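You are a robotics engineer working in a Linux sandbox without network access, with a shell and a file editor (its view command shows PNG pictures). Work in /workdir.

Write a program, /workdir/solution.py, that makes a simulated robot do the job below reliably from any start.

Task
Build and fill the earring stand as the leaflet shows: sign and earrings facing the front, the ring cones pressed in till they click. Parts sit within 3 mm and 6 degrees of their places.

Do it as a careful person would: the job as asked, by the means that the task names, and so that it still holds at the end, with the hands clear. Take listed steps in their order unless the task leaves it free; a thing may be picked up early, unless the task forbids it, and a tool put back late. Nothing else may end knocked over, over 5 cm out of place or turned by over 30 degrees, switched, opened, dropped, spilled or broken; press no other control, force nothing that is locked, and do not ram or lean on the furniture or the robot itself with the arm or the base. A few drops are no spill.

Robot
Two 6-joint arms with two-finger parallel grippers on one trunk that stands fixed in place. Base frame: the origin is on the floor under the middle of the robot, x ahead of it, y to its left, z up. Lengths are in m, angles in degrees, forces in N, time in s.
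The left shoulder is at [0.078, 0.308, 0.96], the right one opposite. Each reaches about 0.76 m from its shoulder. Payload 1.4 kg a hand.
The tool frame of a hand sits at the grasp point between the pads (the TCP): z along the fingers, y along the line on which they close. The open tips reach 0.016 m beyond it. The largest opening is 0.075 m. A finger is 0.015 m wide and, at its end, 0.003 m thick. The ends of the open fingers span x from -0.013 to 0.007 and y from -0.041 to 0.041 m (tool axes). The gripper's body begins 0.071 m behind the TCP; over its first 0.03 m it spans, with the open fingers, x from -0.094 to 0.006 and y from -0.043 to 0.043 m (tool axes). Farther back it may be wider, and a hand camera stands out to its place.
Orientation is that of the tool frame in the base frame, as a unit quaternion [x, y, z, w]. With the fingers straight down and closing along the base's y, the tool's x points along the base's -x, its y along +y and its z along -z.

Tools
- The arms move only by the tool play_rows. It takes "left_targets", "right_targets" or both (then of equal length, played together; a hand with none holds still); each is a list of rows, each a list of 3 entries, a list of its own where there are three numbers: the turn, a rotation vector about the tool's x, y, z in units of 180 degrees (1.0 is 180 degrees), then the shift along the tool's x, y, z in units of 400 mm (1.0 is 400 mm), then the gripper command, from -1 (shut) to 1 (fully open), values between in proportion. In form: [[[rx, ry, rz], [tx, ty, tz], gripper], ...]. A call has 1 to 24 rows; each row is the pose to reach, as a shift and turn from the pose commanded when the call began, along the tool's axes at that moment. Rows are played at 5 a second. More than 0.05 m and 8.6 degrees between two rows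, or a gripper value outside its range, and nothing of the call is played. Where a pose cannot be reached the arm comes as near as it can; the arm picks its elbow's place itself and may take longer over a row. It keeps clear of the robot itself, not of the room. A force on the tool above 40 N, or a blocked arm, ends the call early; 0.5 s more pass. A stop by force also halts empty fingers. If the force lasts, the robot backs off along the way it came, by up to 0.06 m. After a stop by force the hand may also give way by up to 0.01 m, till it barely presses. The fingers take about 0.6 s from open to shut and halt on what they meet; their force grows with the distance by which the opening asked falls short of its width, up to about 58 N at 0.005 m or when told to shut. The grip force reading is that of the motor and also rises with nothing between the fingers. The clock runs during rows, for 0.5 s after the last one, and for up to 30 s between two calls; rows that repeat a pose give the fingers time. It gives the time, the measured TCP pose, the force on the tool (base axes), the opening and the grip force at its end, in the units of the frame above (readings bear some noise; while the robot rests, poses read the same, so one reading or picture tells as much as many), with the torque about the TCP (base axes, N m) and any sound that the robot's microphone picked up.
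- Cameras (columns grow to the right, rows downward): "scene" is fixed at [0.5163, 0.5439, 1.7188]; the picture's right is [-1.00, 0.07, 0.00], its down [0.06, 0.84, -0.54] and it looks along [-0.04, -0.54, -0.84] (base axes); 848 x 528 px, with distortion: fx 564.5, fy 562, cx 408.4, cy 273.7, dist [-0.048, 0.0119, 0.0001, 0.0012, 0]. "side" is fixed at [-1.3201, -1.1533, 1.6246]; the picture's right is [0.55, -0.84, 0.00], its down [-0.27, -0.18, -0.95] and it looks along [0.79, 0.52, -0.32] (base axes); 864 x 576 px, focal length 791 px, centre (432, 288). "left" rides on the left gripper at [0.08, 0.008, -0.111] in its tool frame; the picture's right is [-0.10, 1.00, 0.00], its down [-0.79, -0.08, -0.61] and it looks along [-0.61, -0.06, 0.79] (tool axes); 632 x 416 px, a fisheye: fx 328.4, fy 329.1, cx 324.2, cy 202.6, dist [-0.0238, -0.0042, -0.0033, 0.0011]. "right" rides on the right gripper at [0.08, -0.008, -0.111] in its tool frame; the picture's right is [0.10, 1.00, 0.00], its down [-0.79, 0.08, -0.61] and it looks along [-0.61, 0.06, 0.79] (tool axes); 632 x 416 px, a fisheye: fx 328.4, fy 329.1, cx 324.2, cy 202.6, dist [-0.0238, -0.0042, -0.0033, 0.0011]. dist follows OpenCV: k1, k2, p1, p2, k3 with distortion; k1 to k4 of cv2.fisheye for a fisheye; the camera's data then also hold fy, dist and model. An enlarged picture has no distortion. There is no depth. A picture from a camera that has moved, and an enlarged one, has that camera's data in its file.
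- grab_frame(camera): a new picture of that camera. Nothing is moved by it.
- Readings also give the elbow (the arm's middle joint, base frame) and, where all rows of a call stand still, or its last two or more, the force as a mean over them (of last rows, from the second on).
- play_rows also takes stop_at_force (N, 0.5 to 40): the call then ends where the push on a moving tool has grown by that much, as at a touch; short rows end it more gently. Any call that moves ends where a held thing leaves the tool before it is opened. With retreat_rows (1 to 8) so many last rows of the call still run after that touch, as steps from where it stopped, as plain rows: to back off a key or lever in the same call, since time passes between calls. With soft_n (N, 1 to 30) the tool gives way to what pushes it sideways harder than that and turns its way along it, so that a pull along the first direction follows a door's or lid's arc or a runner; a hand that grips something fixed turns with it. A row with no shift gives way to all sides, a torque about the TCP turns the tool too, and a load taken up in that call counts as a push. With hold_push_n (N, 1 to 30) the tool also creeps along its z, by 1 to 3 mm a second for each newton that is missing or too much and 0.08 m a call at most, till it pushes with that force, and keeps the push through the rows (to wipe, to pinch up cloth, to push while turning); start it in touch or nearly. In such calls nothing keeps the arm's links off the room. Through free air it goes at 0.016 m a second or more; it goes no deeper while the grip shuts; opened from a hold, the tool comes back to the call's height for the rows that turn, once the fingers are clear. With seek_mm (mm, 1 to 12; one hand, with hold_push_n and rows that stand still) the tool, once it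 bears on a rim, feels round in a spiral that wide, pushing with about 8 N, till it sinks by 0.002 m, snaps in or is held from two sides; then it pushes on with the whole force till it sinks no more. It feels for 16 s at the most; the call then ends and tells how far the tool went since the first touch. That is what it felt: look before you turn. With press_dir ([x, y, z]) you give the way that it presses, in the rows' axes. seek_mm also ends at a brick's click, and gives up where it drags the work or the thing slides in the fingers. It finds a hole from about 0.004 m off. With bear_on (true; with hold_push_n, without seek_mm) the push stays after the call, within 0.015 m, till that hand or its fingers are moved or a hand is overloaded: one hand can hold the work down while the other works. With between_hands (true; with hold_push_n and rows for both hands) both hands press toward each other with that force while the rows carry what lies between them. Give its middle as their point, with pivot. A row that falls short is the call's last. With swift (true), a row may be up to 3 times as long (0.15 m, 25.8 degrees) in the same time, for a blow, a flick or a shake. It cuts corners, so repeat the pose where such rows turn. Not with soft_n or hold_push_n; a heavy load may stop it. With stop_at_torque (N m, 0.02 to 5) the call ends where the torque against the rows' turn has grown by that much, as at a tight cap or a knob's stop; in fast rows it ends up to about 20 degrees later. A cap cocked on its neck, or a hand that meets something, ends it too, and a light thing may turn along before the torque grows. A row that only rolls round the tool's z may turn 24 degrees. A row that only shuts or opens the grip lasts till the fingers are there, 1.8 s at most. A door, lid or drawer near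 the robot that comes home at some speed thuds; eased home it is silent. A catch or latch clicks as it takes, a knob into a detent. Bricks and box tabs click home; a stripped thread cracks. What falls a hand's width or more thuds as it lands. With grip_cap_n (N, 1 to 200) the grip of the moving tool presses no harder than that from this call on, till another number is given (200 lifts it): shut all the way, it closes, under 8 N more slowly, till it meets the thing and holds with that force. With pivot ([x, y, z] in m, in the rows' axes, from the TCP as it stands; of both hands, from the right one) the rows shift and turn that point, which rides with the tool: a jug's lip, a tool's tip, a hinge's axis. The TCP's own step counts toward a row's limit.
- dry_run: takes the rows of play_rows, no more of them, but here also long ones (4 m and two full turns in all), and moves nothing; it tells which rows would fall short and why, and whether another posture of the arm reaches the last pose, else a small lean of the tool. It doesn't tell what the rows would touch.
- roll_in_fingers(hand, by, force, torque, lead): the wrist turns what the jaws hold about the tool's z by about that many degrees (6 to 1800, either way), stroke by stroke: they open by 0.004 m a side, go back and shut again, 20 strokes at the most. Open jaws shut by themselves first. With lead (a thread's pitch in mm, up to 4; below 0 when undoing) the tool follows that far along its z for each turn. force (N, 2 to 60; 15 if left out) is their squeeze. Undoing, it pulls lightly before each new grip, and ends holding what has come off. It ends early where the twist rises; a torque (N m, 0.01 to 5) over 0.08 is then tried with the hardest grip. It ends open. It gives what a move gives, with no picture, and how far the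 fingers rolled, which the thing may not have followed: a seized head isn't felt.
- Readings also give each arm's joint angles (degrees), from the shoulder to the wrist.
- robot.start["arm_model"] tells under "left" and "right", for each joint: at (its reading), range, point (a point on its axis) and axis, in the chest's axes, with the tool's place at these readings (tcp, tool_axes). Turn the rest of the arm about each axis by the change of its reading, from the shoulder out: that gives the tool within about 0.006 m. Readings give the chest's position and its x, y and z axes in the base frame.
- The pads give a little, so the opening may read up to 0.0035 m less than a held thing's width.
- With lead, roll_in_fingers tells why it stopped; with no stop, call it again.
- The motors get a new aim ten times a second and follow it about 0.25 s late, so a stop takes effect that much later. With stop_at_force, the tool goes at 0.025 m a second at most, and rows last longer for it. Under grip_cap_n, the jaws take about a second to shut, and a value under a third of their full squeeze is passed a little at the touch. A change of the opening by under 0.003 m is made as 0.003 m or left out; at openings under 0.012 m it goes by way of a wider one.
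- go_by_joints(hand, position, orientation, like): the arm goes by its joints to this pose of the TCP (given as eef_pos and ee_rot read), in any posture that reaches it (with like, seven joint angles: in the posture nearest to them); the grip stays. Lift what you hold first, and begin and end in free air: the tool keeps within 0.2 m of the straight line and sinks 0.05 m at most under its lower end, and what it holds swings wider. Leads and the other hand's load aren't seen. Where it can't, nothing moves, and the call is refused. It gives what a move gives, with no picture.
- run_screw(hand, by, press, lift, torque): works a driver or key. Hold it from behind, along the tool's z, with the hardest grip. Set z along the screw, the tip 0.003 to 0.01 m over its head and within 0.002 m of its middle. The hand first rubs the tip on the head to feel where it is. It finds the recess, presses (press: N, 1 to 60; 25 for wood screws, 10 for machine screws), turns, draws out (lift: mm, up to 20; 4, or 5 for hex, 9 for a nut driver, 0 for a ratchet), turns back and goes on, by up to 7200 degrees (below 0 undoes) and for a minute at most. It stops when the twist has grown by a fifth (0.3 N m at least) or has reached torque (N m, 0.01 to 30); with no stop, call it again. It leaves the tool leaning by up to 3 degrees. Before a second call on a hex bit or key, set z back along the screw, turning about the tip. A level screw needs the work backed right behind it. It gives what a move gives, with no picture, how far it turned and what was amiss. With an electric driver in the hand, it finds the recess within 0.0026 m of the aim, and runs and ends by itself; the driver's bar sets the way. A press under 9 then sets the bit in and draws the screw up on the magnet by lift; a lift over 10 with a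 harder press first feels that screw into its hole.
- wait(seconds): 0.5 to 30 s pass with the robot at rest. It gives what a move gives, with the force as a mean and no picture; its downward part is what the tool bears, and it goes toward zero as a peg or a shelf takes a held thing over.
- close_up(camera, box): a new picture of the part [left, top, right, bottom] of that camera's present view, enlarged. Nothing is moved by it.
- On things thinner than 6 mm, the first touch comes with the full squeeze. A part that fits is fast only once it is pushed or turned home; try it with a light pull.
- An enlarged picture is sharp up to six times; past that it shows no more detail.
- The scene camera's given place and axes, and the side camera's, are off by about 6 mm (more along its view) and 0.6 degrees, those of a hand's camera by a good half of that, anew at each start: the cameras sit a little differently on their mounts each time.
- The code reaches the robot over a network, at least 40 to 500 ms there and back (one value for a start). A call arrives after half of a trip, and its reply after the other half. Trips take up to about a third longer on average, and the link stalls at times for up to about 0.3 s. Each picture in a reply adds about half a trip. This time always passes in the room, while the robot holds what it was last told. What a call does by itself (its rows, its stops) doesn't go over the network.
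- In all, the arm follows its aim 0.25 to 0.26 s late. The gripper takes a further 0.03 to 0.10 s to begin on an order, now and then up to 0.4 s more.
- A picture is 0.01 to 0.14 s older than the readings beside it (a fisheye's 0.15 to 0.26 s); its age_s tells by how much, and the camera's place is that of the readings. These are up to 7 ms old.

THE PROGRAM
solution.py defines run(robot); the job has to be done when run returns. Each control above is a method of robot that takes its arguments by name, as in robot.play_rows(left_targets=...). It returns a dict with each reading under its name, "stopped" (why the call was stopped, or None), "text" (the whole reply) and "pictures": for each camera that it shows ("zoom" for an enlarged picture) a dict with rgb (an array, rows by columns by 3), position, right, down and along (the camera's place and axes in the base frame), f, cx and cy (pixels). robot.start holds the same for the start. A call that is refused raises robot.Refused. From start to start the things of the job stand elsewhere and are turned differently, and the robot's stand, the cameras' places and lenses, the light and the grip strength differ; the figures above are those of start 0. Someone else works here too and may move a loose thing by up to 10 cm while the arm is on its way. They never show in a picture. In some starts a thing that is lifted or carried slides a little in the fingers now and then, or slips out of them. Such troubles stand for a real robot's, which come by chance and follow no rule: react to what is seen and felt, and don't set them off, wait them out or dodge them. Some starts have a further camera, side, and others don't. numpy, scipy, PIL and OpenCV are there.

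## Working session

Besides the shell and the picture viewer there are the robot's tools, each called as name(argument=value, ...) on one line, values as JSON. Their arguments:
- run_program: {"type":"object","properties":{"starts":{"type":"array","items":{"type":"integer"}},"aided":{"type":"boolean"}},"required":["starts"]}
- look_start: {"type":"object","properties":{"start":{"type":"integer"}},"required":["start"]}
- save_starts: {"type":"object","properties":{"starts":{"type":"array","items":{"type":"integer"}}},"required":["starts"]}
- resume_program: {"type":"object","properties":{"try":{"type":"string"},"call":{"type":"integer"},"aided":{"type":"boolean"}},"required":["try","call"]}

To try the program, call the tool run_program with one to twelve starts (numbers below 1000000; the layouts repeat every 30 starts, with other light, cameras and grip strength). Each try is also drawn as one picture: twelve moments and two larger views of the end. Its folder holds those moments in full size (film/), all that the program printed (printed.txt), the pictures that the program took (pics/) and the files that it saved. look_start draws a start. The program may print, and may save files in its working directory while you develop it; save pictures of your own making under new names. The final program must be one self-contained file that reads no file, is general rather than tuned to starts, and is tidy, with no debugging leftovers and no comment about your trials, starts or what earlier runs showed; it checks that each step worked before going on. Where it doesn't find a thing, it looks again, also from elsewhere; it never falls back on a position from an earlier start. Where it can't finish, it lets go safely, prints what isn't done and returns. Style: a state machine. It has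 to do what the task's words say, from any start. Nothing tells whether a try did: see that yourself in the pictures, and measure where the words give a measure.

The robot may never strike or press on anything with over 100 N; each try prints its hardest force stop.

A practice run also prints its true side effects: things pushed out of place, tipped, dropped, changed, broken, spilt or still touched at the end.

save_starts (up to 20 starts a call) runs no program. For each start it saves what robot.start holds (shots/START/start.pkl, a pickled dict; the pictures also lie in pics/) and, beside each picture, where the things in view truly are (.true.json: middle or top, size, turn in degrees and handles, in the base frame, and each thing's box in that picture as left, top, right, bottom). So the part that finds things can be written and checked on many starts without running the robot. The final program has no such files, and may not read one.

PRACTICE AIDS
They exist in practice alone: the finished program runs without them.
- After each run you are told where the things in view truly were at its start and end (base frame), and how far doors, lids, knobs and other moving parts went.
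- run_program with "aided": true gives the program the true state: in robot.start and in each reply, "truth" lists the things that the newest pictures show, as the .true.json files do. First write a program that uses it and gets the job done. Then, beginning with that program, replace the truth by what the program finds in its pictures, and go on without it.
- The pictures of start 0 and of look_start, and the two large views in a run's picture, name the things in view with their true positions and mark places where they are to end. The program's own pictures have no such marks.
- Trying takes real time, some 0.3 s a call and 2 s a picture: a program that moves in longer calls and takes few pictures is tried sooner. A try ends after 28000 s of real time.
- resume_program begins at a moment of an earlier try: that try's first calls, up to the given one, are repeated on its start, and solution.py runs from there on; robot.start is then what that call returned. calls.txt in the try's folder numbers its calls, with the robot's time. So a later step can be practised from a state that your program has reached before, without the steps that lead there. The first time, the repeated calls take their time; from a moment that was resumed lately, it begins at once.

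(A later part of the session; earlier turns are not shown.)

```bash
cd /workdir; cat src/c_vision.py src/c_finder.py
```

```text
# ---------------------------------------------------------------- vision


Sight = namedtuple("Sight", "views camera screen grey", defaults=[None])


def no_screen(points):
    return np.zeros(len(points), bool)


class View:
    """One picture with its lens."""

    def __init__(self, picture):
        axes = np.array([picture["right"], picture["down"], picture["along"]]).T
        self.frame = pose(picture["position"], Rotation.from_matrix(axes).as_matrix())
        self.focal = np.array([picture["f"], picture.get("fy", picture["f"])])
        self.centre = np.array([picture["cx"], picture["cy"]]) - 0.5
        self.model = picture.get("model")
        self.dist = picture.get("dist")
        self.rgb = np.asarray(picture["rgb"], np.float32)
        self.size = np.array(self.rgb.shape[1::-1])
        self.tone = cv2.GaussianBlur(self.rgb, (0, 0), 0.7) + 20

    def project(self, points):
        """Pixels of points given in the camera's frame."""
        flat = points[..., :2] / np.maximum(points[..., 2:], 1e-3)
        r2 = (flat ** 2).sum(-1, keepdims=True)
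        if self.model == "fisheye":
            r = np.sqrt(r2) + 1e-9
            angle = np.arctan(r)
            flat = flat * angle * np.polyval(np.r_[self.dist[::-1], 1], angle ** 2) / r
        elif self.model == "radial":
            k1, k2, p1, p2, k3 = self.dist
            r2 = np.minimum(r2, 1.5)
            x, y = flat[..., :1], flat[..., 1:]
            skew = np.concatenate([2 * p1 * x * y + p2 * (r2 + 2 * x * x), p1 * (r2 + 2 * y * y) + 2 * p2 * x * y], -1)
            flat = flat * (1 + r2 * (k1 + r2 * (k2 + r2 * k3))) + skew
        return flat * self.focal + self.centre

    def shows(self, points, border=3):
        pixels = self.project(points)
        inside = ((pixels > border) & (pixels < self.size - 1 - border)).all(-1)
        return inside & (points[..., 2] > 0.5 * np.linalg.norm(points, axis=-1))

    def sample(self, image, pixels):
        flat = pixels.reshape(len(pixels), -1, 2).astype(np.float32)
        values = cv2.remap(image, flat, None, cv2.INTER_LINEAR, borderMode=cv2.BORDER_REPLICATE)
        return values.reshape(pixels.shape[:-1] + image.shape[2:])


def spread(shift=(0, 0, 0), turn=(0, 0, 0), about=(0, 0, 0)):
    """How far a pose may be off, in mm and degrees: one column for each free motion."""
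    matrix = np.diag(np.r_[np.array(shift) * MM, np.array(turn) * DEG])
    matrix[:3, 3:] = np.cross(about, matrix[3:, 3:].T).T
    return matrix[:, np.abs(matrix).sum(0) > 0]


def carried(motions, frame):
    """The same motions, given in the axes of a frame that rides along."""
    shifts = motions[:3] + np.cross(motions[3:].T, frame[:3, 3]).T
    return np.vstack([frame[:3, :3].T @ shifts, frame[:3, :3].T @ motions[3:]])


class Body:
    """A shape with a pose in its parent's frame (the robot's without one)."""

    def __init__(self, shape, local, parent=None):
        self.shape, self.local, self.parent = shape, local, parent

    @property
    def frame(self):
        return self.local if self.parent is None else self.parent.frame @ self.local

    def lineage(self):
        return [self] + ([] if self.parent is None else self.parent.lineage())


def nudged(frame, motion):
    return frame @ pose(motion[:3], rot(motion[3:]))


def hidden(points, eye, body):
    """Which points the body hides from the eye."""
    if not body.shape.boxes:
        return np.zeros(len(points), bool)
    to_body = inv(body.frame)
    starts = apply(to_body, points)
    rays = apply(to_body, eye) - starts
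    scale = 1 / np.where(np.abs(rays) < 1e-9, 1e-9, rays)

    def cross(low, high):
        a, b = (low - starts) * scale, (high - starts) * scale
        return np.maximum(np.minimum(a, b).max(1), 0) < np.minimum(np.maximum(a, b).min(1), 1)

    result = cross(*body.shape.bounds)
    return np.any([cross(*box) for box in body.shape.boxes], 0) if result.any() else result


def colours_at(sight, points, blockers):
    """The logarithms of the colours that the wide picture shows at those of the points that it can see."""
    view, eye = sight.views[0], sight.camera.frame
    seen = apply(inv(eye), points)
    clear = view.shows(seen) & ~sight.screen(seen) & ~np.any([hidden(points, eye[:3, 3], body) for body in blockers], 0)
    return np.log(view.sample(view.tone, view.project(seen[clear]))) if clear.any() else np.zeros((0, 3))


def likeness(colours, tint):
    """From 0 to 1: how near colours come to a tint of red to green, blue to green and brightness, shade allowed for."""
    red, blue, light = colours[..., 0] - colours[..., 1], colours[..., 2] - colours[..., 1], colours.mean(-1) - tint[2]
    off = ((red - tint[0]) ** 2 + (blue - tint[1]) ** 2) / 0.13 ** 2 + (light / np.where(light > 0, 0.3, 0.7)) ** 2
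    return 1 / (1 + (off / 2.5) ** 3)


class Marks:
    """Points on the model edges that a view shows, each with the picture's edges found beside it."""

    CANDIDATES = 5

    def __init__(self, view, sight, bodies, pitch, blockers=()):
        self.view, self.camera = view, sight.camera
        eye, to_camera = self.camera.frame[:3, 3], inv(self.camera.frame)
        ends, owners, dark = [], [], []
        for index, body in enumerate(bodies):
            edges, sides = body.shape.outline(apply(inv(body.frame), eye))
            ends.append(apply(body.frame, edges))
            dark.append(sides @ body.frame[:3, :3].T)
            owners.append(np.full(len(edges), index))
        ends, owners, dark = np.concatenate(ends), np.concatenate(owners), np.concatenate(dark)
        rays = ends - eye
        rays /= np.linalg.norm(rays, axis=2, keepdims=True)
        lengths = np.linalg.norm(rays[:, 0] - rays[:, 1], axis=1) * view.focal[0]
        counts = np.where(lengths > 4, np.maximum(1, lengths // pitch), 0).astype(int)
        edge = np.repeat(np.arange(len(ends)), counts)
        share = (np.arange(len(edge)) - np.repeat(np.cumsum(counts) - counts, counts) + 0.5) / counts[edge]
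        points = ends[edge, 0] + share[:, None] * (ends[edge, 1] - ends[edge, 0])
        seen = apply(to_camera, points)
        keep = view.shows(seen) & ~sight.screen(seen)
        edge, share, points = edge[keep], share[keep], points[keep]
        keep = np.ones(len(edge), bool)
        for index, body in enumerate([*bodies, *blockers]):
            tested = keep & ((owners[edge] != index) | body.shape.hides_itself)
            keep[tested] = ~hidden(points[tested], eye, body)
        self.edge, self.share, self.points = edge[keep], share[keep], points[keep]
        self.owner = owners[self.edge]
        along = (ends[self.edge, 1] - ends[self.edge, 0]) @ to_camera[:3, :3].T
        seen = apply(to_camera, self.points)
        self.pixels = view.project(seen)
        slope = np.stack([view.project(seen + 1e-5 * axis) - self.pixels for axis in np.eye(3)], -1) / 1e-5
        self.tangent = np.einsum("nij,nj->ni", slope, along)
        self.tangent /= np.linalg.norm(self.tangent, axis=1, keepdims=True) + 1e-12
        self.normal = self.tangent[:, ::-1] * [1, -1]
        self.gain = np.einsum("ni,nij->nj", self.normal, slope) @ to_camera[:3, :3]
        self.polarity = np.sign(np.einsum("ni,ni->n", self.gain, dark[self.edge]))
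        crowd = np.bincount(self.edge, minlength=1)[self.edge]
        self.say = np.sqrt(12 / (4 + crowd))
        self.leeway = np.hypot(1.1, 0.3 * MM * np.linalg.norm(self.gain, axis=1))
        self.noise = np.sqrt(0.5 ** 2 + crowd * (0.12 ** 2 + (0.1 * MM) ** 2 * (self.gain ** 2).sum(1)))

    def slopes(self, node, doubt, bodies):
        """How the marks move across their edges with each free motion of one node."""
        moved = np.array([node in body.lineage() for body in bodies], float) - (node in self.camera.lineage())
        frame = node.frame
        gain = self.gain @ frame[:3, :3]
        arms = apply(inv(frame), self.points)
        return moved[self.owner, None] * (np.hstack([gain, np.cross(arms, gain)]) @ doubt)

    def search(self, reach):
        """Offsets and strengths of the sharpest colour steps within reach of each mark."""
        radius = int(reach.max()) + 4
        steps = np.arange(-radius, radius + 1)
        grid = (self.pixels[:, None, None] + steps[None, :, None, None] * self.normal[:, None, None]
                + np.linspace(-2.4, 2.4, 5)[None, None, :, None] * self.tangent[:, None, None])
        profile = self.view.sample(self.view.tone, grid).mean(2)
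        change = np.gradient(profile, axis=1)
        light = change.mean(2)
        strength = np.sqrt(light ** 2 + 1.5 * ((change - light[..., None]) ** 2).mean(2))
        strength *= np.where(light * self.polarity[:, None] > 0, 0.15, 1.0)
        left, middle, right = strength[:, 2:-4], strength[:, 3:-3], strength[:, 4:-2]
        sharp = (middle - 0.8 * np.minimum(strength[:, :-6], strength[:, 6:])) / profile[:, 3:-3].mean(2) - 0.003
        offsets = steps[3:-3] + 0.5 * (left - right) / np.minimum(left - 2 * middle + right, -1e-9)
        peak = (middle > left) & (middle >= right) & (sharp > 0) & (np.abs(steps[3:-3]) <= reach[:, None])
        value = np.where(peak, sharp / (np.abs(sharp) + 0.02), 0)
        best = np.argsort(-value * np.exp(-0.5 * (steps[3:-3] / reach[:, None]) ** 2), axis=1)[:, :self.CANDIDATES]
        return np.take_along_axis(np.where(peak, offsets, 0), best, 1), np.take_along_axis(value, best, 1)


class Fit:
    """Moves the camera and the bodies, within the doubt about each, till the model edges lie on the pictures'."""

    def __init__(self, sights, bodies, doubts, blockers=(), rounds=3, starts=1500):
        self.sights, self.bodies, self.doubts, self.blockers = sights, bodies, doubts, blockers
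        self.columns = np.cumsum([0] + [doubt.shape[1] for doubt in doubts.values()])
        self.before = [node.local for node in doubts]
        self.state = np.zeros(self.columns[-1])
        self.random = np.random.default_rng(0)
        self.support = np.zeros(len(bodies))
        self.count = np.zeros(len(bodies), int)
        self.evidence = 0.0
        for index in range(rounds):
            if not self.improve(0.3 ** index, starts if index == 0 else starts // 8, index == rounds - 1):
                break

    def improve(self, share, starts, last):
        self.marks = [Marks(view, sight, self.bodies, 8 if last else 14, self.blockers)
                      for sight in self.sights for view in sight.views]
        self.marks = [marks for marks in self.marks if len(marks.edge)]
        if not self.marks:
            return False
        slopes = [np.hstack([marks.slopes(*pair, self.bodies) for pair in self.doubts.items()]) for marks in self.marks]
        reach = [np.clip(3 * share * np.linalg.norm(slope, axis=1), 5, 90) for slope in slopes]
        found = [marks.search(limit) for marks, limit in zip(self.marks, reach)]
        self.offsets, self.values = (np.concatenate(part).astype(np.float32) for part in zip(*found))
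        self.slope, reach = np.concatenate(slopes), np.concatenate(reach)
        self.noise = np.concatenate([marks.noise for marks in self.marks])
        step = self.best_step(share, starts, reach)
        self.place(self.state + step)
        owner = np.concatenate([marks.owner for marks in self.marks])
        self.weight, self.target = self.match(step[None], 1.2)
        self.miss = self.target[0] - self.slope @ step
        self.count = np.bincount(owner, minlength=len(self.bodies))
        near = self.match(step[None], np.concatenate([marks.leeway for marks in self.marks]))[0][0]
        self.support = np.bincount(owner, near, len(self.bodies)) / np.maximum(self.count, 1)
        self.evidence = (near - 0.4) @ np.concatenate([marks.say for marks in self.marks])
        return True

    def match(self, steps, width, rows=slice(None)):
        """For each trial step: every mark's best picture edge, as a weight and an offset."""
        offsets = self.offsets[rows]
        miss = (offsets - (steps @ self.slope[rows].T).astype(np.float32)[..., None]) / np.reshape(width, (-1, 1))
        weights = self.values[rows] * np.exp(-0.5 * miss ** 2)
        best = weights.argmax(2)
        return weights.max(2), offsets[np.arange(len(offsets)), best]

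    def merit(self, steps, width, rows=slice(None)):
        worth = self.noise[rows] ** -0.5
        agreement = self.match(steps, width, rows)[0] @ worth * (self.noise ** -0.5).sum() / worth.sum()
        return agreement - 0.5 * ((self.state + steps) ** 2).sum(1)

    def best_step(self, share, starts, reach):
        """Tries many poses, lets the most promising ones settle on the edges, and keeps the best."""
        rows = self.random.permutation(len(reach))[:350]
        steps = share * self.random.standard_normal((starts, len(self.state)))
        steps[0] = 0
        ranks = np.argsort(-self.merit(steps, np.maximum(reach[rows] / 12, 1.5), rows))
        steps = steps[np.r_[0, ranks[:max(4, starts // 60)]]]
        for scale in (8, 8, 12, 12, 18, 25, 35, 50, 100, 100):
            steps = self.settle(steps, np.maximum(reach / scale, 1.3))
        steps = steps[[self.merit(steps, 1.3).argmax()]]
        for _ in range(4):
            steps = self.settle(steps, 1.0)
        return steps[0]

    def settle(self, steps, width):
        weights, targets = self.match(steps, width)
        weights = weights / (self.noise ** 2 + (np.asarray(width) - 1.0) ** 2)
        weighted = weights[:, None, :] * self.slope.T
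        matrices = weighted @ self.slope + np.eye(len(self.state))
        return np.linalg.solve(matrices, weighted @ targets[..., None] - self.state[:, None])[..., 0]

    def place(self, state):
        self.state = state
        for (node, doubt), local, first in zip(self.doubts.items(), self.before, self.columns):
            node.local = nudged(local, doubt @ state[first:first + doubt.shape[1]])

    def undo(self):
        self.place(np.zeros_like(self.state))

    @property
    def convincing(self):
        return self.agreement()[0] > 0.5 or self.evidence > 80

    def agreement(self, whole=None):
        """How well the pictures bear out a body with all that it carries (0 to 1), and on how many marks."""
        chosen = [i for i, body in enumerate(self.bodies) if whole is None or whole in body.lineage()]
        count = self.count[chosen].sum()
        return (self.support[chosen] @ self.count[chosen]) / max(count, 1), count


class Finder:
    """Lays a picture's edges flat on level planes, to find a known outline anywhere in a region (mm) of a frame."""

    def __init__(self, sight, frame, region, known=(), tint=None, cell=2.0):
        self.view, self.screen, self.frame, self.cell = sight.views[0], sight.screen, frame, cell
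        self.to_camera = inv(sight.camera.frame) @ frame
        self.grid = np.stack(np.meshgrid(*(np.arange(low, high, cell) for low, high in region), indexing="ij"), -1)
        self.unexplained = np.ones(self.view.rgb.shape[:2], np.float32)
        if tint is not None:
            patches = cv2.erode(likeness(np.log(self.view.tone) - sight.grey, tint).astype(np.float32), np.ones((3, 3)))
            self.unexplained = cv2.dilate(patches, np.ones((9, 9)))
        for pixel in Marks(self.view, sight, known, 2).pixels if known else ():
            cv2.circle(self.unexplained, tuple(np.round(pixel).astype(int).tolist()), 1, 0.0, -1)
        self.fields = {}

    def field(self, height):
        """The edges in one plane, as vectors at twice their angle."""
        if height not in self.fields:
            points = apply(self.to_camera, np.dstack([self.grid, np.full(self.grid.shape[:2], height)]) * MM)
            pixels = self.view.project(points)
            tone = cv2.GaussianBlur(np.log(self.view.sample(self.view.tone, pixels)), (0, 0), 0.6)
            slope = np.gradient(tone, axis=0) + 1j * np.gradient(tone, axis=1)
            light = slope.mean(2)
            field = light ** 2 + 3 * ((slope - light[..., None]) ** 2).mean(2)
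            strength = np.sqrt(np.abs(field))
            ridge = np.maximum(strength - 0.9 * cv2.GaussianBlur(strength, (0, 0), 1.5) - 0.001, 0)
            weight = ridge / (ridge + 0.006) * self.view.shows(points) * self.view.sample(self.unexplained, pixels)
            weight[weight > 0] *= ~self.screen(points[weight > 0])
            field *= weight / (np.abs(field) + 1e-12)
            self.fields[height] = cv2.GaussianBlur(np.dstack([field.real, field.imag]).astype(np.float32), (0, 0), 0.7)
        return self.fields[height]

    def scores(self, edges):
        """For each place in the region, the length (mm) of these level edges that the picture shows there."""
        total = 0
        heights = np.round(edges[:, 0, 2])
        for height in np.unique(heights):
            cells, vectors = [], []
            for start, end in edges[heights == height, :, :2] / self.cell:
                way = complex(*(end - start))
                count = math.ceil(abs(way))
                cells.append(start + (np.arange(count)[:, None] + 0.5) / count * (end - start))
                vectors += [-way ** 2 / abs(way) / count * self.cell] * count
            cells, vectors = np.round(np.concatenate(cells)).astype(int), np.array(vectors)
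            half = np.abs(cells).max(0)
            kernel = np.zeros((*(2 * half + 1), 2), np.float32)
            np.add.at(kernel, tuple((cells + half).T), np.column_stack([vectors.real, vectors.imag]))
            padded = np.pad(self.field(height), [(half[0],) * 2, (half[1],) * 2, (0, 0)])
            total = total + cv2.matchTemplate(padded, kernel, cv2.TM_CCORR)
        return total

    def best(self, edges, yaws, count):
        """The best places for level edges (mm) at any of some turns, as (score, level frame), each well apart."""
        score, choice = np.full(self.grid.shape[:2], -np.inf), np.zeros(self.grid.shape[:2])
        for yaw in yaws:
            trial = self.scores(edges @ turned(yaw).T)
            score, choice = np.maximum(score, trial), np.where(trial > score, yaw, choice)
        found = []
        for _ in range(count):
            cell = np.unravel_index(score.argmax(), score.shape)
            found.append((score[cell], self.frame @ at(*self.grid[cell], 0, turned(choice[cell]))))
            offset = (self.grid - self.grid[cell]) @ turned(choice[cell])[:2, :2]
            score[(np.abs(offset) < np.abs(edges[..., :2]).max((0, 1)) / 2 + 4).all(2)] = -np.inf
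        return found


def laid_down(shape, rotation):
    """The pose in which a shape, so turned, lies on level ground with its middle over the origin."""
    points = shape.points @ rotation.T
    low, high = points.min(0), points.max(0)
    return pose(-np.r_[(low + high)[:2] / 2, low[2]], rotation)


def length_of(edges):
    return np.linalg.norm(edges[:, 1] - edges[:, 0], axis=1).sum()


def top_edges(shape, frame):
    """The level edges (mm) of a shape in a pose that can be seen from any side above it."""
    edges = apply(frame, shape.edges)
    edges = edges[np.abs(edges[:, 0, 2] - edges[:, 1, 2]) < 0.1 * MM]
    middles, body = edges.mean(1), Body(shape, frame)
    covered = [hidden(middles, np.array([x, y, 9.0]), body) for x, y in ((2, 2), (2, -2), (-2, 2), (-2, -2))]
    return edges[~np.any(covered, 0)] / MM
```

```bash
cd /workdir; cat src/d_arm.py; sed -n 1,220p src/e_bench.py
```

```text
# ---------------------------------------------------------------- arms


class Arm:
    """Moves one hand to true poses, and learns from its camera how far the joints' readings are off."""

    SWING = np.array([1.1, 0, 0, 0, 1.2, 1.2]) * DEG
    STIFFNESS = np.array([80, 80, 80, 10, 10, 10])
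    BACKLASH = np.array([0.25, 0.08, 0.08, 0.1, 0.15, 0.15]) * DEG

    def __init__(self, robot, side):
        start = robot.start
        self.robot, self.side = robot, side
        self.chain = Chain(start["arm_model"][side], pose(start["chest position"], np.array(start["chest axes"]).T))
        self.camera = Body(None, np.eye(4))
        self.sights = np.zeros((0, 12))
        self.kernel_inverse = np.zeros((0, 0))
        self.mount = self.built_mount = inv(self.reading_in(start)) @ View(start["pictures"][side]).frame
        self.read(start)
        self.command, self.slack = self.angles, np.zeros(6)
        self.opening = 75.0
        self.load, self.held_width, self.last_seen = None, 0.0, None
        self.heard = ""
        self.grey = None

    @property
    def tool(self):
        return self.camera.local @ inv(self.mount)

    @property
    def body(self):
        return Body(hand_shape(round(self.width)), inv(self.mount), self.camera)

    def reading_in(self, reply):
        return pose(reply[self.side + "_eef_pos"], Rotation.from_quat(reply[self.side + "_ee_rot"]).as_matrix())

    def read(self, reply):
        seed = np.array(reply[self.side + "_joint angles"])[Chain.JOINTS] * DEG
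        self.width = reply[self.side + "_grip_width"] / MM
        self.take_reading(self.reading_in(reply), seed)

    def take_reading(self, reading, seed):
        self.angles = self.chain.solve(reading, seed)
        self.camera.local = self.chain.forward(self.angles + self.offset(self.angles)) @ self.mount

    @staticmethod
    def kernel(a, b):
        """How alike the joints' errors are in two postures."""
        squares = (((a[:, None] - b) / DEG * [1, 1, 0.7, 0.6, 0.6, 0.3]) ** 2).sum(2)
        return (1.8 ** 2 + 0.6 ** 2 * np.exp(-squares / (2 * 25 ** 2)) + 0.15 ** 2 * np.exp(-squares / 32)) * DEG ** 2

    def offset(self, angles):
        return (self.kernel(angles[None], self.sights[:, :6]) @ self.kernel_inverse @ self.sights[:, 6:])[0]

    def camera_doubt(self):
        here, likeness = self.angles[None], self.kernel(self.angles[None], self.sights[:, :6])
        variance = (self.kernel(here, here) - likeness @ self.kernel_inverse @ likeness.T)[0, 0]
        tool, jacobian = self.chain.jacobian(self.angles)
        motions = carried(np.kron(np.eye(2), tool[:3, :3].T) @ jacobian, self.mount)
        return motions * np.sqrt(variance + self.BACKLASH ** 2)

    def learn(self):
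        """Takes the camera's fitted place as a measure of the joints' errors in this posture."""
        sight = np.r_[self.angles, self.chain.solve(self.tool, self.angles) - self.angles]
        distinct = np.abs(self.sights[:, :6] - self.angles).max(1) > 1.5 * DEG
        self.sights = np.vstack([self.sights[distinct][-80:], sight])
        postures = self.sights[:, :6]
        self.kernel_inverse = np.linalg.inv(self.kernel(postures, postures) + (0.1 * DEG) ** 2 * np.eye(len(postures)))

    def pictures(self, focus=None, size=240):
        """The hand camera's picture, and an enlarged part of it around a point."""
        wide = View(self.robot.grab_frame(camera=self.side)["pictures"][self.side])
        self.take_reading(wide.frame @ inv(self.built_mount), self.angles)
        if focus is None:
            return [wide]
        corner = np.clip(wide.project(apply(inv(self.camera.frame), focus)) - size / 2, 0, wide.size - 1 - size)
        box = [int(value) for value in np.r_[corner, corner + size]]
        return [wide, View(self.robot.close_up(camera=self.side, box=box)["pictures"]["zoom"])]

    def find_mount(self, views):
        """Finds where the camera truly sits, from the open fingers in its pictures."""
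        camera, fingers = Body(None, self.built_mount), Body(finger_outlines(self.width), np.eye(4))
        fit = Fit([Sight(views, camera, no_screen)], [fingers], {camera: spread((3, 3, 3.5), (0.3, 0.3, 0.3))}, starts=800)
        if fit.agreement()[0] > 0.4:
            self.camera.local = self.tool @ camera.local
            self.mount = camera.local

    def posture(self, tool):
        """The joint readings at which the tool would truly be at this pose, and their margin in degrees."""
        angles = self.chain.posture(tool)
        if gap(self.chain.forward(angles), tool)[0] > MM:
            return angles, -90.0
        angles = angles - self.offset(angles)
        return angles, self.chain.margin(angles) / DEG

    def drive(self, tool):
        """The joint command for a true pose near the present one."""
        angles = self.chain.solve(tool, self.angles)
        if gap(self.chain.forward(angles), tool)[0] > 10 * MM:
            raise Trouble(f"a pose is out of the {self.side} arm's reach")
        return angles - self.offset(angles) + self.slack

    def play(self, commands, opening=None, strict=True, **options):
        """Plays joint commands, one to a row."""
        self.opening = self.opening if opening is None else float(np.clip(opening, 0, 75))
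        low, high = self.chain.limits + np.array([[1.0], [-1.0]]) * DEG
        path = [self.command]
        for command in np.clip(commands, low, high):
            steps = gap(self.chain.forward(path[-1]), self.chain.forward(command)) / (45 * MM, 7.5 * DEG)
            path += list(np.linspace(path[-1], command, int(steps.max()) + 2)[1:])
        for first in range(1, len(path), 24):
            from_start = inv(self.chain.forward(self.command))
            moves = [from_start @ self.chain.forward(command) for command in path[first:first + 24]]
            rows = [[(rotvec(m) / math.pi).tolist(), (m[:3, 3] / 0.4).tolist(), self.opening / 37.5 - 1] for m in moves]
            reply = self.robot.play_rows(**{self.side + "_targets": rows}, **options)
            self.read(reply)
            self.heard += str(reply.get("heard", ""))
            self.command = path[first + len(rows) - 1]
            if reply["stopped"] or "out of reach" in reply["text"]:
                self.resume(reply)
                if not strict:
                    return
                raise Trouble(f"the {self.side} arm fell short: {reply['stopped'] or 'out of reach'}")

    def resume(self, reply):
        """After a call that ended early, makes the place where the arm stands its command."""
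        self.command = self.angles
        if "now the measured one" in reply["text"]:
            return
        try:
            self.read(self.robot.go_by_joints(hand=self.side, position=list(reply[self.side + "_eef_pos"]),
                                              orientation=list(reply[self.side + "_ee_rot"]),
                                              like=list(reply[self.side + "_joint angles"])))
        except self.robot.Refused:
            pass

    def set_grip(self, opening, force=200):
        self.play([self.command] * 4, opening, grip_cap_n=force)

    def slide(self, tool, step=4.0):
        """A straight move, in steps of so many millimetres."""
        start = self.tool
        distance, angle = gap(start, tool)
        count = int(max(distance / MM, 2 * angle / DEG) / step) + 2
        self.play([self.drive(blend(start, tool, share)) for share in np.linspace(0, 1, count)[1:]])

    def land(self, tool, height=12.0):
        """Comes down onto a pose; each joint arrives from the same side every time, so that it repeats well."""
        above = self.drive(raised(tool, height))
        swing = [above + share * self.SWING for share in (0, 0, 1, 1, 1, 0.7, 0.45, 0.25, 0.1, 0)]
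        self.play(swing + [self.drive(raised(tool, z)) for z in np.r_[np.linspace(height, 0, 9)[1:], 0]])

    def correct(self, aimed, gain=1.0, limit=3.0):
        """Allows for how far the tool has ended from the aimed pose."""
        error = np.linalg.solve(self.chain.jacobian(self.angles)[1], difference(self.tool, aimed))
        self.slack = np.clip(self.slack - gain * error, -limit * DEG, limit * DEG)

    def yielding(self, angles, point, force):
        """How far the soft joints give way when the hand pushes at a point with a force."""
        tool, jacobian = self.chain.jacobian(angles)
        return jacobian.T @ np.r_[force, np.cross(point - tool[:3, 3], force)] / self.STIFFNESS

    def push(self, frame, point, force, rows, strict=True):
        """Leads the load toward a pose, in which it would push with a point of it and a force (N)."""
        tool = frame @ self.grip_pose()
        command = self.drive(tool) + self.yielding(self.chain.solve(tool, self.angles), apply(frame, point), force)
        self.play(list(np.linspace(self.command, command, rows + 1)[1:]) + [command], strict=strict)

    def relax(self):
        """Stops pressing on whatever the hand or its load touches."""
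        self.play(np.linspace(self.command, self.angles, 4)[1:])

    def hold(self, part, grip):
        """Takes a part on: the fingers have centred it, but along them it sits where the hand happened to be."""
        off = inv(part.frame @ grip) @ self.tool
        grip = grip @ pose(off[:3, 3] * [1, 0, 1], rot(rotvec(off) * EY))
        self.load = part
        part.parent, part.local = self.camera, inv(grip @ self.mount)
        self.held_width, self.last_seen = self.width, part.local

    def grip_pose(self):
        """The tool's pose in the frame of the part that it holds."""
        return inv(self.mount @ self.load.local)


# ---------------------------------------------------------------- the parts and the bench


Grip = namedtuple("Grip", "cost frame width up")
Sweep = namedtuple("Sweep", "way offset beyond tilt drop")


@dataclass(eq=False)
class Kind:
    """A sort of part: how it is gripped, and how it is worked into its seat (mm, N, degrees)."""

    name: str
    shape: Shape
    grips: list
    room: float                 # beside each open finger
    hover: float                # the height from which the fingers come down on it
    tint: tuple = None          # its colour against the tray's grey felt
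    rests: tuple = ()           # turns in which it can lie on level ground
    yaws: tuple = (0,)          # turns that leave it looking the same
    squeeze: float = 200
    depth: float = 0            # how far it sinks into its seat
    toe: tuple = (0, 0, 0)      # the point that feels for the seat
    ends: tuple = ((0, 0, 0),)  # points that must be down when it is home
    slack: float = 2.0          # by how much they may be up when it is let go
    ledge: float = 8.0          # how far beside its seat the toe is safe from falling off
    down: float = 2.5
    sideways: float = 3.0
    sweeps: tuple = ()
    snap: float = 0             # the hardest push for a part that has to click
    pivot: float = 0.3          # how far it tends to turn in the fingers when it is pressed in

    @property
    def tactics(self):
        """The sweeps, and their mirror image for another try."""
        return [self.sweeps, tuple(sweep._replace(way=sweep.way * (1, -1, 1)) for sweep in self.sweeps)]

    def staged(self, shift, sweeps):
        """A pose in the seat's frame: the toe is shifted, and the part has the tilts of some sweeps."""
        toe = np.array(self.toe) * MM
        turn = sum((np.cross(EZ, sweep.way) * sweep.tilt * DEG for sweep in sweeps), np.zeros(3))
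        return pose(toe + shift * MM, rot(turn)) @ pose(-toe)

    def heights(self, frame):
        """How high the ends are when the part has a pose in its seat's frame."""
        return apply(frame, np.array(self.ends) * MM)[:, 2] / MM - np.array(self.ends)[:, 2]

    def offset(self, sweeps):
        """Where the toe touches down beside the seat."""
        return self.depth * EZ - sum(sweep.way * sweep.offset for sweep in sweeps)


def grips(width, options, rest=np.eye(3)):
    """Grips from above on a part that is turned as it rests; each option is a cost, a place, a yaw and a lean."""
    return [Grip(cost, pose(rotation=rest.T) @ at(*place, hand_turn(yaw, lean)), width, rest[2])
            for cost, place, yaw, lean in options]


BASE_KIND = Kind("base", BASE, grips(23.7, [(abs(lean - 25) / 10, (-10, side * 113.15, 8), 0, lean)
                                            for side in (-1, 1) for lean in (25, 35, 45)]), room=1.7, hover=16,
                 rests=(turned(0),))
CHEEK_KIND = Kind("cheek", CHEEK, grips(6, [(abs(lean - 42) / 6 + abs(x - 64) / 10, (x, 0, 36), 0, lean)
                                            for x in (56, 64, 72) for lean in (42, 50, 58)]),
                  room=9, hover=40, depth=TAB_DEPTH, toe=(104, 0, -TAB_DEPTH), ends=((24, 0, 0), (104, 0, 0)), slack=6.5,
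                  sweeps=(Sweep(EY, 3, 0, 6, 6), Sweep(EX, 3.5, 0, 4, 6)))
RAIL_KIND = Kind("rail", RAIL, grips(16, [(abs(lean - 20) / 10 + abs(y) / 15 + (z - 21) * 1.2, (0, y, z), yaw, lean)
                                          for yaw in (-90, 90) for y in (0, -20, 20, -40, 40) for z in (21, 25, 28.5)
                                          for lean in (5, 20, 30, 40)]),
                 room=6, hover=32, tint=(0.23, -0.19, -0.08), rests=(turned(0), turned(90, EY), turned(180, EY)),
                 yaws=(0, 180), depth=STEP_NOTCH + RAIL_NOTCH, ends=((0, -98, 0), (0, 98, 0)), slack=2.8,
                 down=3.5, sweeps=(Sweep(-EX, 3, 0, 4, 6), Sweep(EY, 4, 9, 0, 5)))
SIDE_GRIPS = grips(22, [(abs(lean - 10) / 10 + abs(y - 70) / 15, (11, side * y, 12), yaw, lean) for side in (-1, 1)
                        for y in (55, 70, 82) for yaw in (-90, 90) for lean in (10, 25)], turned(90, EY))
SIGN_KIND = Kind("sign", SIGN, grips(5, [(abs(lean - 40) / 10 + 3 * (lean > 60) + abs(y - 45) / 15, (0, y, 36), -90, lean)
                                         for y in (30, 45, 60, 75) for lean in (30, 40, 50, 56, 64)]),
                 room=8, hover=36, depth=FORK_DEPTH + SIGN_NOTCH, ends=((0, -98, 0), (0, 98, 0)), slack=5,
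                 down=3, sideways=2.3, sweeps=(Sweep(-EX, 3, 0, 7, 18), Sweep(EY, 4, 28, 0, 9)))
CARD_KIND = Kind("card", CARD, grips(44, [(abs(lean - 42) / 10 + (z - 35) / 4, (-4, 0, z), 0, lean)
                                         for z in (35, 41, 47) for lean in (42, 50, 58)]),
                 room=4.5, hover=40, squeeze=15, depth=CARD_DEPTH, slack=5.5, ledge=4.3, down=1.5, sideways=1.5,
                 sweeps=(Sweep(EX, 3.5, 0, 8, 6),), pivot=2)
CONE_KIND = Kind("ring cone", CONE, grips(26, [(abs(lean - 35) / 10 + abs(yaw) / 60, turned(yaw) @ (1 - lean / 5, 0, 20), yaw, lean)
                                               for yaw in range(-75, 76, 15) for lean in (25, 32, 39, 46)]),
                 room=5, hover=40, yaws=(0, 30, -30, 60, -60), depth=PEG, toe=(0, 0, -PEG), slack=4, down=3, sideways=2.5,
                 sweeps=(Sweep(EY, 4, 0, 17, 4),), snap=22)

RESTING = spread((1.0, 1.0, 0.3), (0.4, 0.4, 0.5))
ASKEW = spread((1.5, 1.5, 1.5), (0.7, 2.0, 0.7))
OFFERED = spread((4, 4, 4), (1.2, 1.2, 1.2))
SEATED = spread((0.3, 0.3, 0.3), (0.8, 0.5, 0.2))
IN_HAND = spread((1.0, 0.3, 1.0), (0.5, 0.7, 0.5))
SLID = spread((5, 0.3, 5), (0.4, 4, 0.4))


class Part(Body):
    def __init__(self, kind, local, parent):
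        super().__init__(kind.shape, local, parent)
        self.kind, self.name, self.colour = kind, kind.name, None
        self.berths = [(parent, local)]  # where it has been or was to go

    def rest_on(self, parent, frame):
        self.parent, self.local = parent, inv(parent.frame) @ frame


class Bench:
    """What is known of the things on the table, and the looks and moves that depend on it."""

    def __init__(self, kit, arms):
        self.arms = arms
        tray = self.tray = Body(TRAY, kit)
        self.furniture = [Body(TABLE, np.eye(4), tray), Body(TRUNK, np.eye(4))]
        self.base = Part(BASE_KIND, at(z=BASE_HEIGHT), tray)
        self.cheeks = [Part(CHEEK_KIND, at(-59, y, HOLDER_HEIGHT), tray) for y in (190, 245)]
        self.cones = [Part(CONE_KIND, at(x, 300, HOLDER_HEIGHT), tray) for x in (-22, 48)]
        self.sign = Part(SIGN_KIND, at(-2, 355, 3.5, turned(90)), tray)
        self.cards = [Part(CARD_KIND, at(x, y, 3), tray) for x in STRIPS_X for y in STRIPS_Y]
        self.rails = [Part(RAIL_KIND, np.eye(4), tray) for _ in range(3)]
        self.kit = [self.base, self.sign] + self.cheeks + self.cones + self.cards + self.rails
        self.lost = list(self.rails)
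        for rail in self.rails:
            rail.berths.clear()

    @classmethod
    def seen_in(cls, view, arms):
        """The bench as a picture of the whole table shows it; None if it does not show the kit."""
        sight = Sight([view], Body(None, view.frame), no_screen)
        finder = Finder(sight, at(z=TABLE_HEIGHT + TRAY_HEIGHT), ((250, 750), (-600, 600)))
        for _, kit in finder.best(top_edges(TRAY, np.eye(4)), np.arange(-8, 8.1, 0.5), 2):
            bench, sight.camera.local = cls(kit, arms), view.frame
            doubts = {sight.camera: spread((6, 6, 10), (0.6, 0.6, 0.6)), bench.tray: spread((15, 15, 3), (0, 0, 1.5))}
            share, count = Fit([sight], bench.bodies, doubts, starts=400).agreement()
            if share > 0.45 and count > 150:
                return bench
        return None

    @property
    def parts(self):
        return [part for part in self.kit if part not in self.lost]

    @property
    def bodies(self):
        return [self.tray] + self.parts

    def lose(self, part):
        """Strikes a part, and all that it carries, off the list of known things."""
        missing = [other for other in self.parts if part in other.lineage()]
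        for other in missing:
            if self.tray in other.lineage():
                other.berths.append((other.parent, other.local))
        part.rest_on(self.tray, part.frame)
        self.lost += sorted(missing, key=lambda other: len(other.lineage()))

    def other_hands(self, arm):
        """The other hand as an obstacle while it holds something; an empty one makes way."""
        return [other.body for other in self.arms if other is not arm and other.load]

    def clearance(self, points, without=None, limit=25.0, arm=None):
        """How near (mm) the points come to anything on the table, or to anything in an arm's way."""
        bodies = self.bodies + self.furniture + (self.other_hands(arm) if arm else [])
        return min(body.shape.distance(apply(inv(body.frame), points), limit * MM)
                   for body in bodies if body is not without) / MM

    @staticmethod
    def hand_points(opening, load=None, grip=None):
        points = [PALM_POINTS, finger_points(round(opening))]
        return np.concatenate(points + ([] if load is None else [apply(inv(grip), load.shape.points)]))

    def room_for(self, arm, part, tool, opening, force=0.0, up=EZ):
        """By how many mm or degrees the open hand is clear of things and of its joints' ends, at a pose and over it."""
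        angles, margin = arm.posture(tool)
        room = min(margin, arm.posture(shifted(tool, max(part.kind.hover, part.kind.depth + 20) * MM * up))[1]) - 3
        points = self.hand_points(opening)
        if room > 0:
            pressing = arm.chain.forward(angles + arm.yielding(angles, tool[:3, 3], -force * EZ))
            room = min(room, TRUNK.distance(apply(pressing, points), 25 * MM) / MM - 3)
        for height in (0, 15, 30, 45):
            if room > 0:
                free = self.clearance(apply(shifted(tool, height * MM * up), points), part, arm=arm)
                room = min(room, free + 2 * (height == 0))
        return room

    def can_set(self, arm, place, force):
        """Whether a hand can press its load, as it holds it, into a place and let it go there."""
        part, grip = arm.load, arm.grip_pose()
        return (abs(grip[2, 1]) < 0.3 and grip[2, 2] < -0.3
                and self.room_for(arm, part, place @ grip, arm.width + 1 + 2 * part.kind.room, force) > 0)

    def room_to_enter(self, arm, part, place, grip, width, sweeps):
        """By how many mm or degrees the hand is clear when it sets a part down tilted beside a seat."""
        tool = place @ part.kind.staged(part.kind.offset(sweeps), sweeps) @ grip
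        return min(self.clearance(apply(tool, self.hand_points(width)), part) + 2, arm.posture(raised(tool, 12))[1])

    def choose_grip(self, arms, part, places, choices=None):
        """The arm, grip and place (out of some, each with a cost) that serve best for moving a part; None if none."""
        def stretch(arm, frame):
            return max(0.0, (1 if arm.side == "right" else -1) * frame[1, 3] - 0.05) * 20

        options = [(grip.cost + cost + abs(yaw) % 180 / 90 + stretch(arm, part.frame) + stretch(arm, place),
                    arm, yaw, grip, place) for yaw in part.kind.yaws for grip in choices or part.kind.grips
                   if part.frame[2, :3] @ turned(yaw) @ grip.up > 0.6 for cost, place in places for arm in arms]
        best, rooms = (math.inf, None), {}

        def room(arm, frame, grip, force, up):
            key = arm, frame.round(6).tobytes(), id(grip)
            if key not in rooms:
                rooms[key] = self.room_for(arm, part, frame @ grip.frame, grip.width + 2 * part.kind.room, force, up)
            return rooms[key]

        for cost, arm, yaw, grip, place in sorted(options, key=lambda option: option[0]):
            if cost >= best[0]:
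                break
            start = part.frame @ at(rotation=turned(yaw))
            least = room(arm, start, grip, 0, start[:3, :3] @ grip.up)
            if least > 1:
                least = min(least, room(arm, place, grip, part.kind.snap, EZ))
            if least > 1:
                entry = max(self.room_to_enter(arm, part, place, grip.frame, grip.width, way) for way in part.kind.tactics)
                least = min(least, entry, part.shape.distance(apply(grip.frame, PALM_POINTS), 25 * MM) / MM)
            if least > 1:
```

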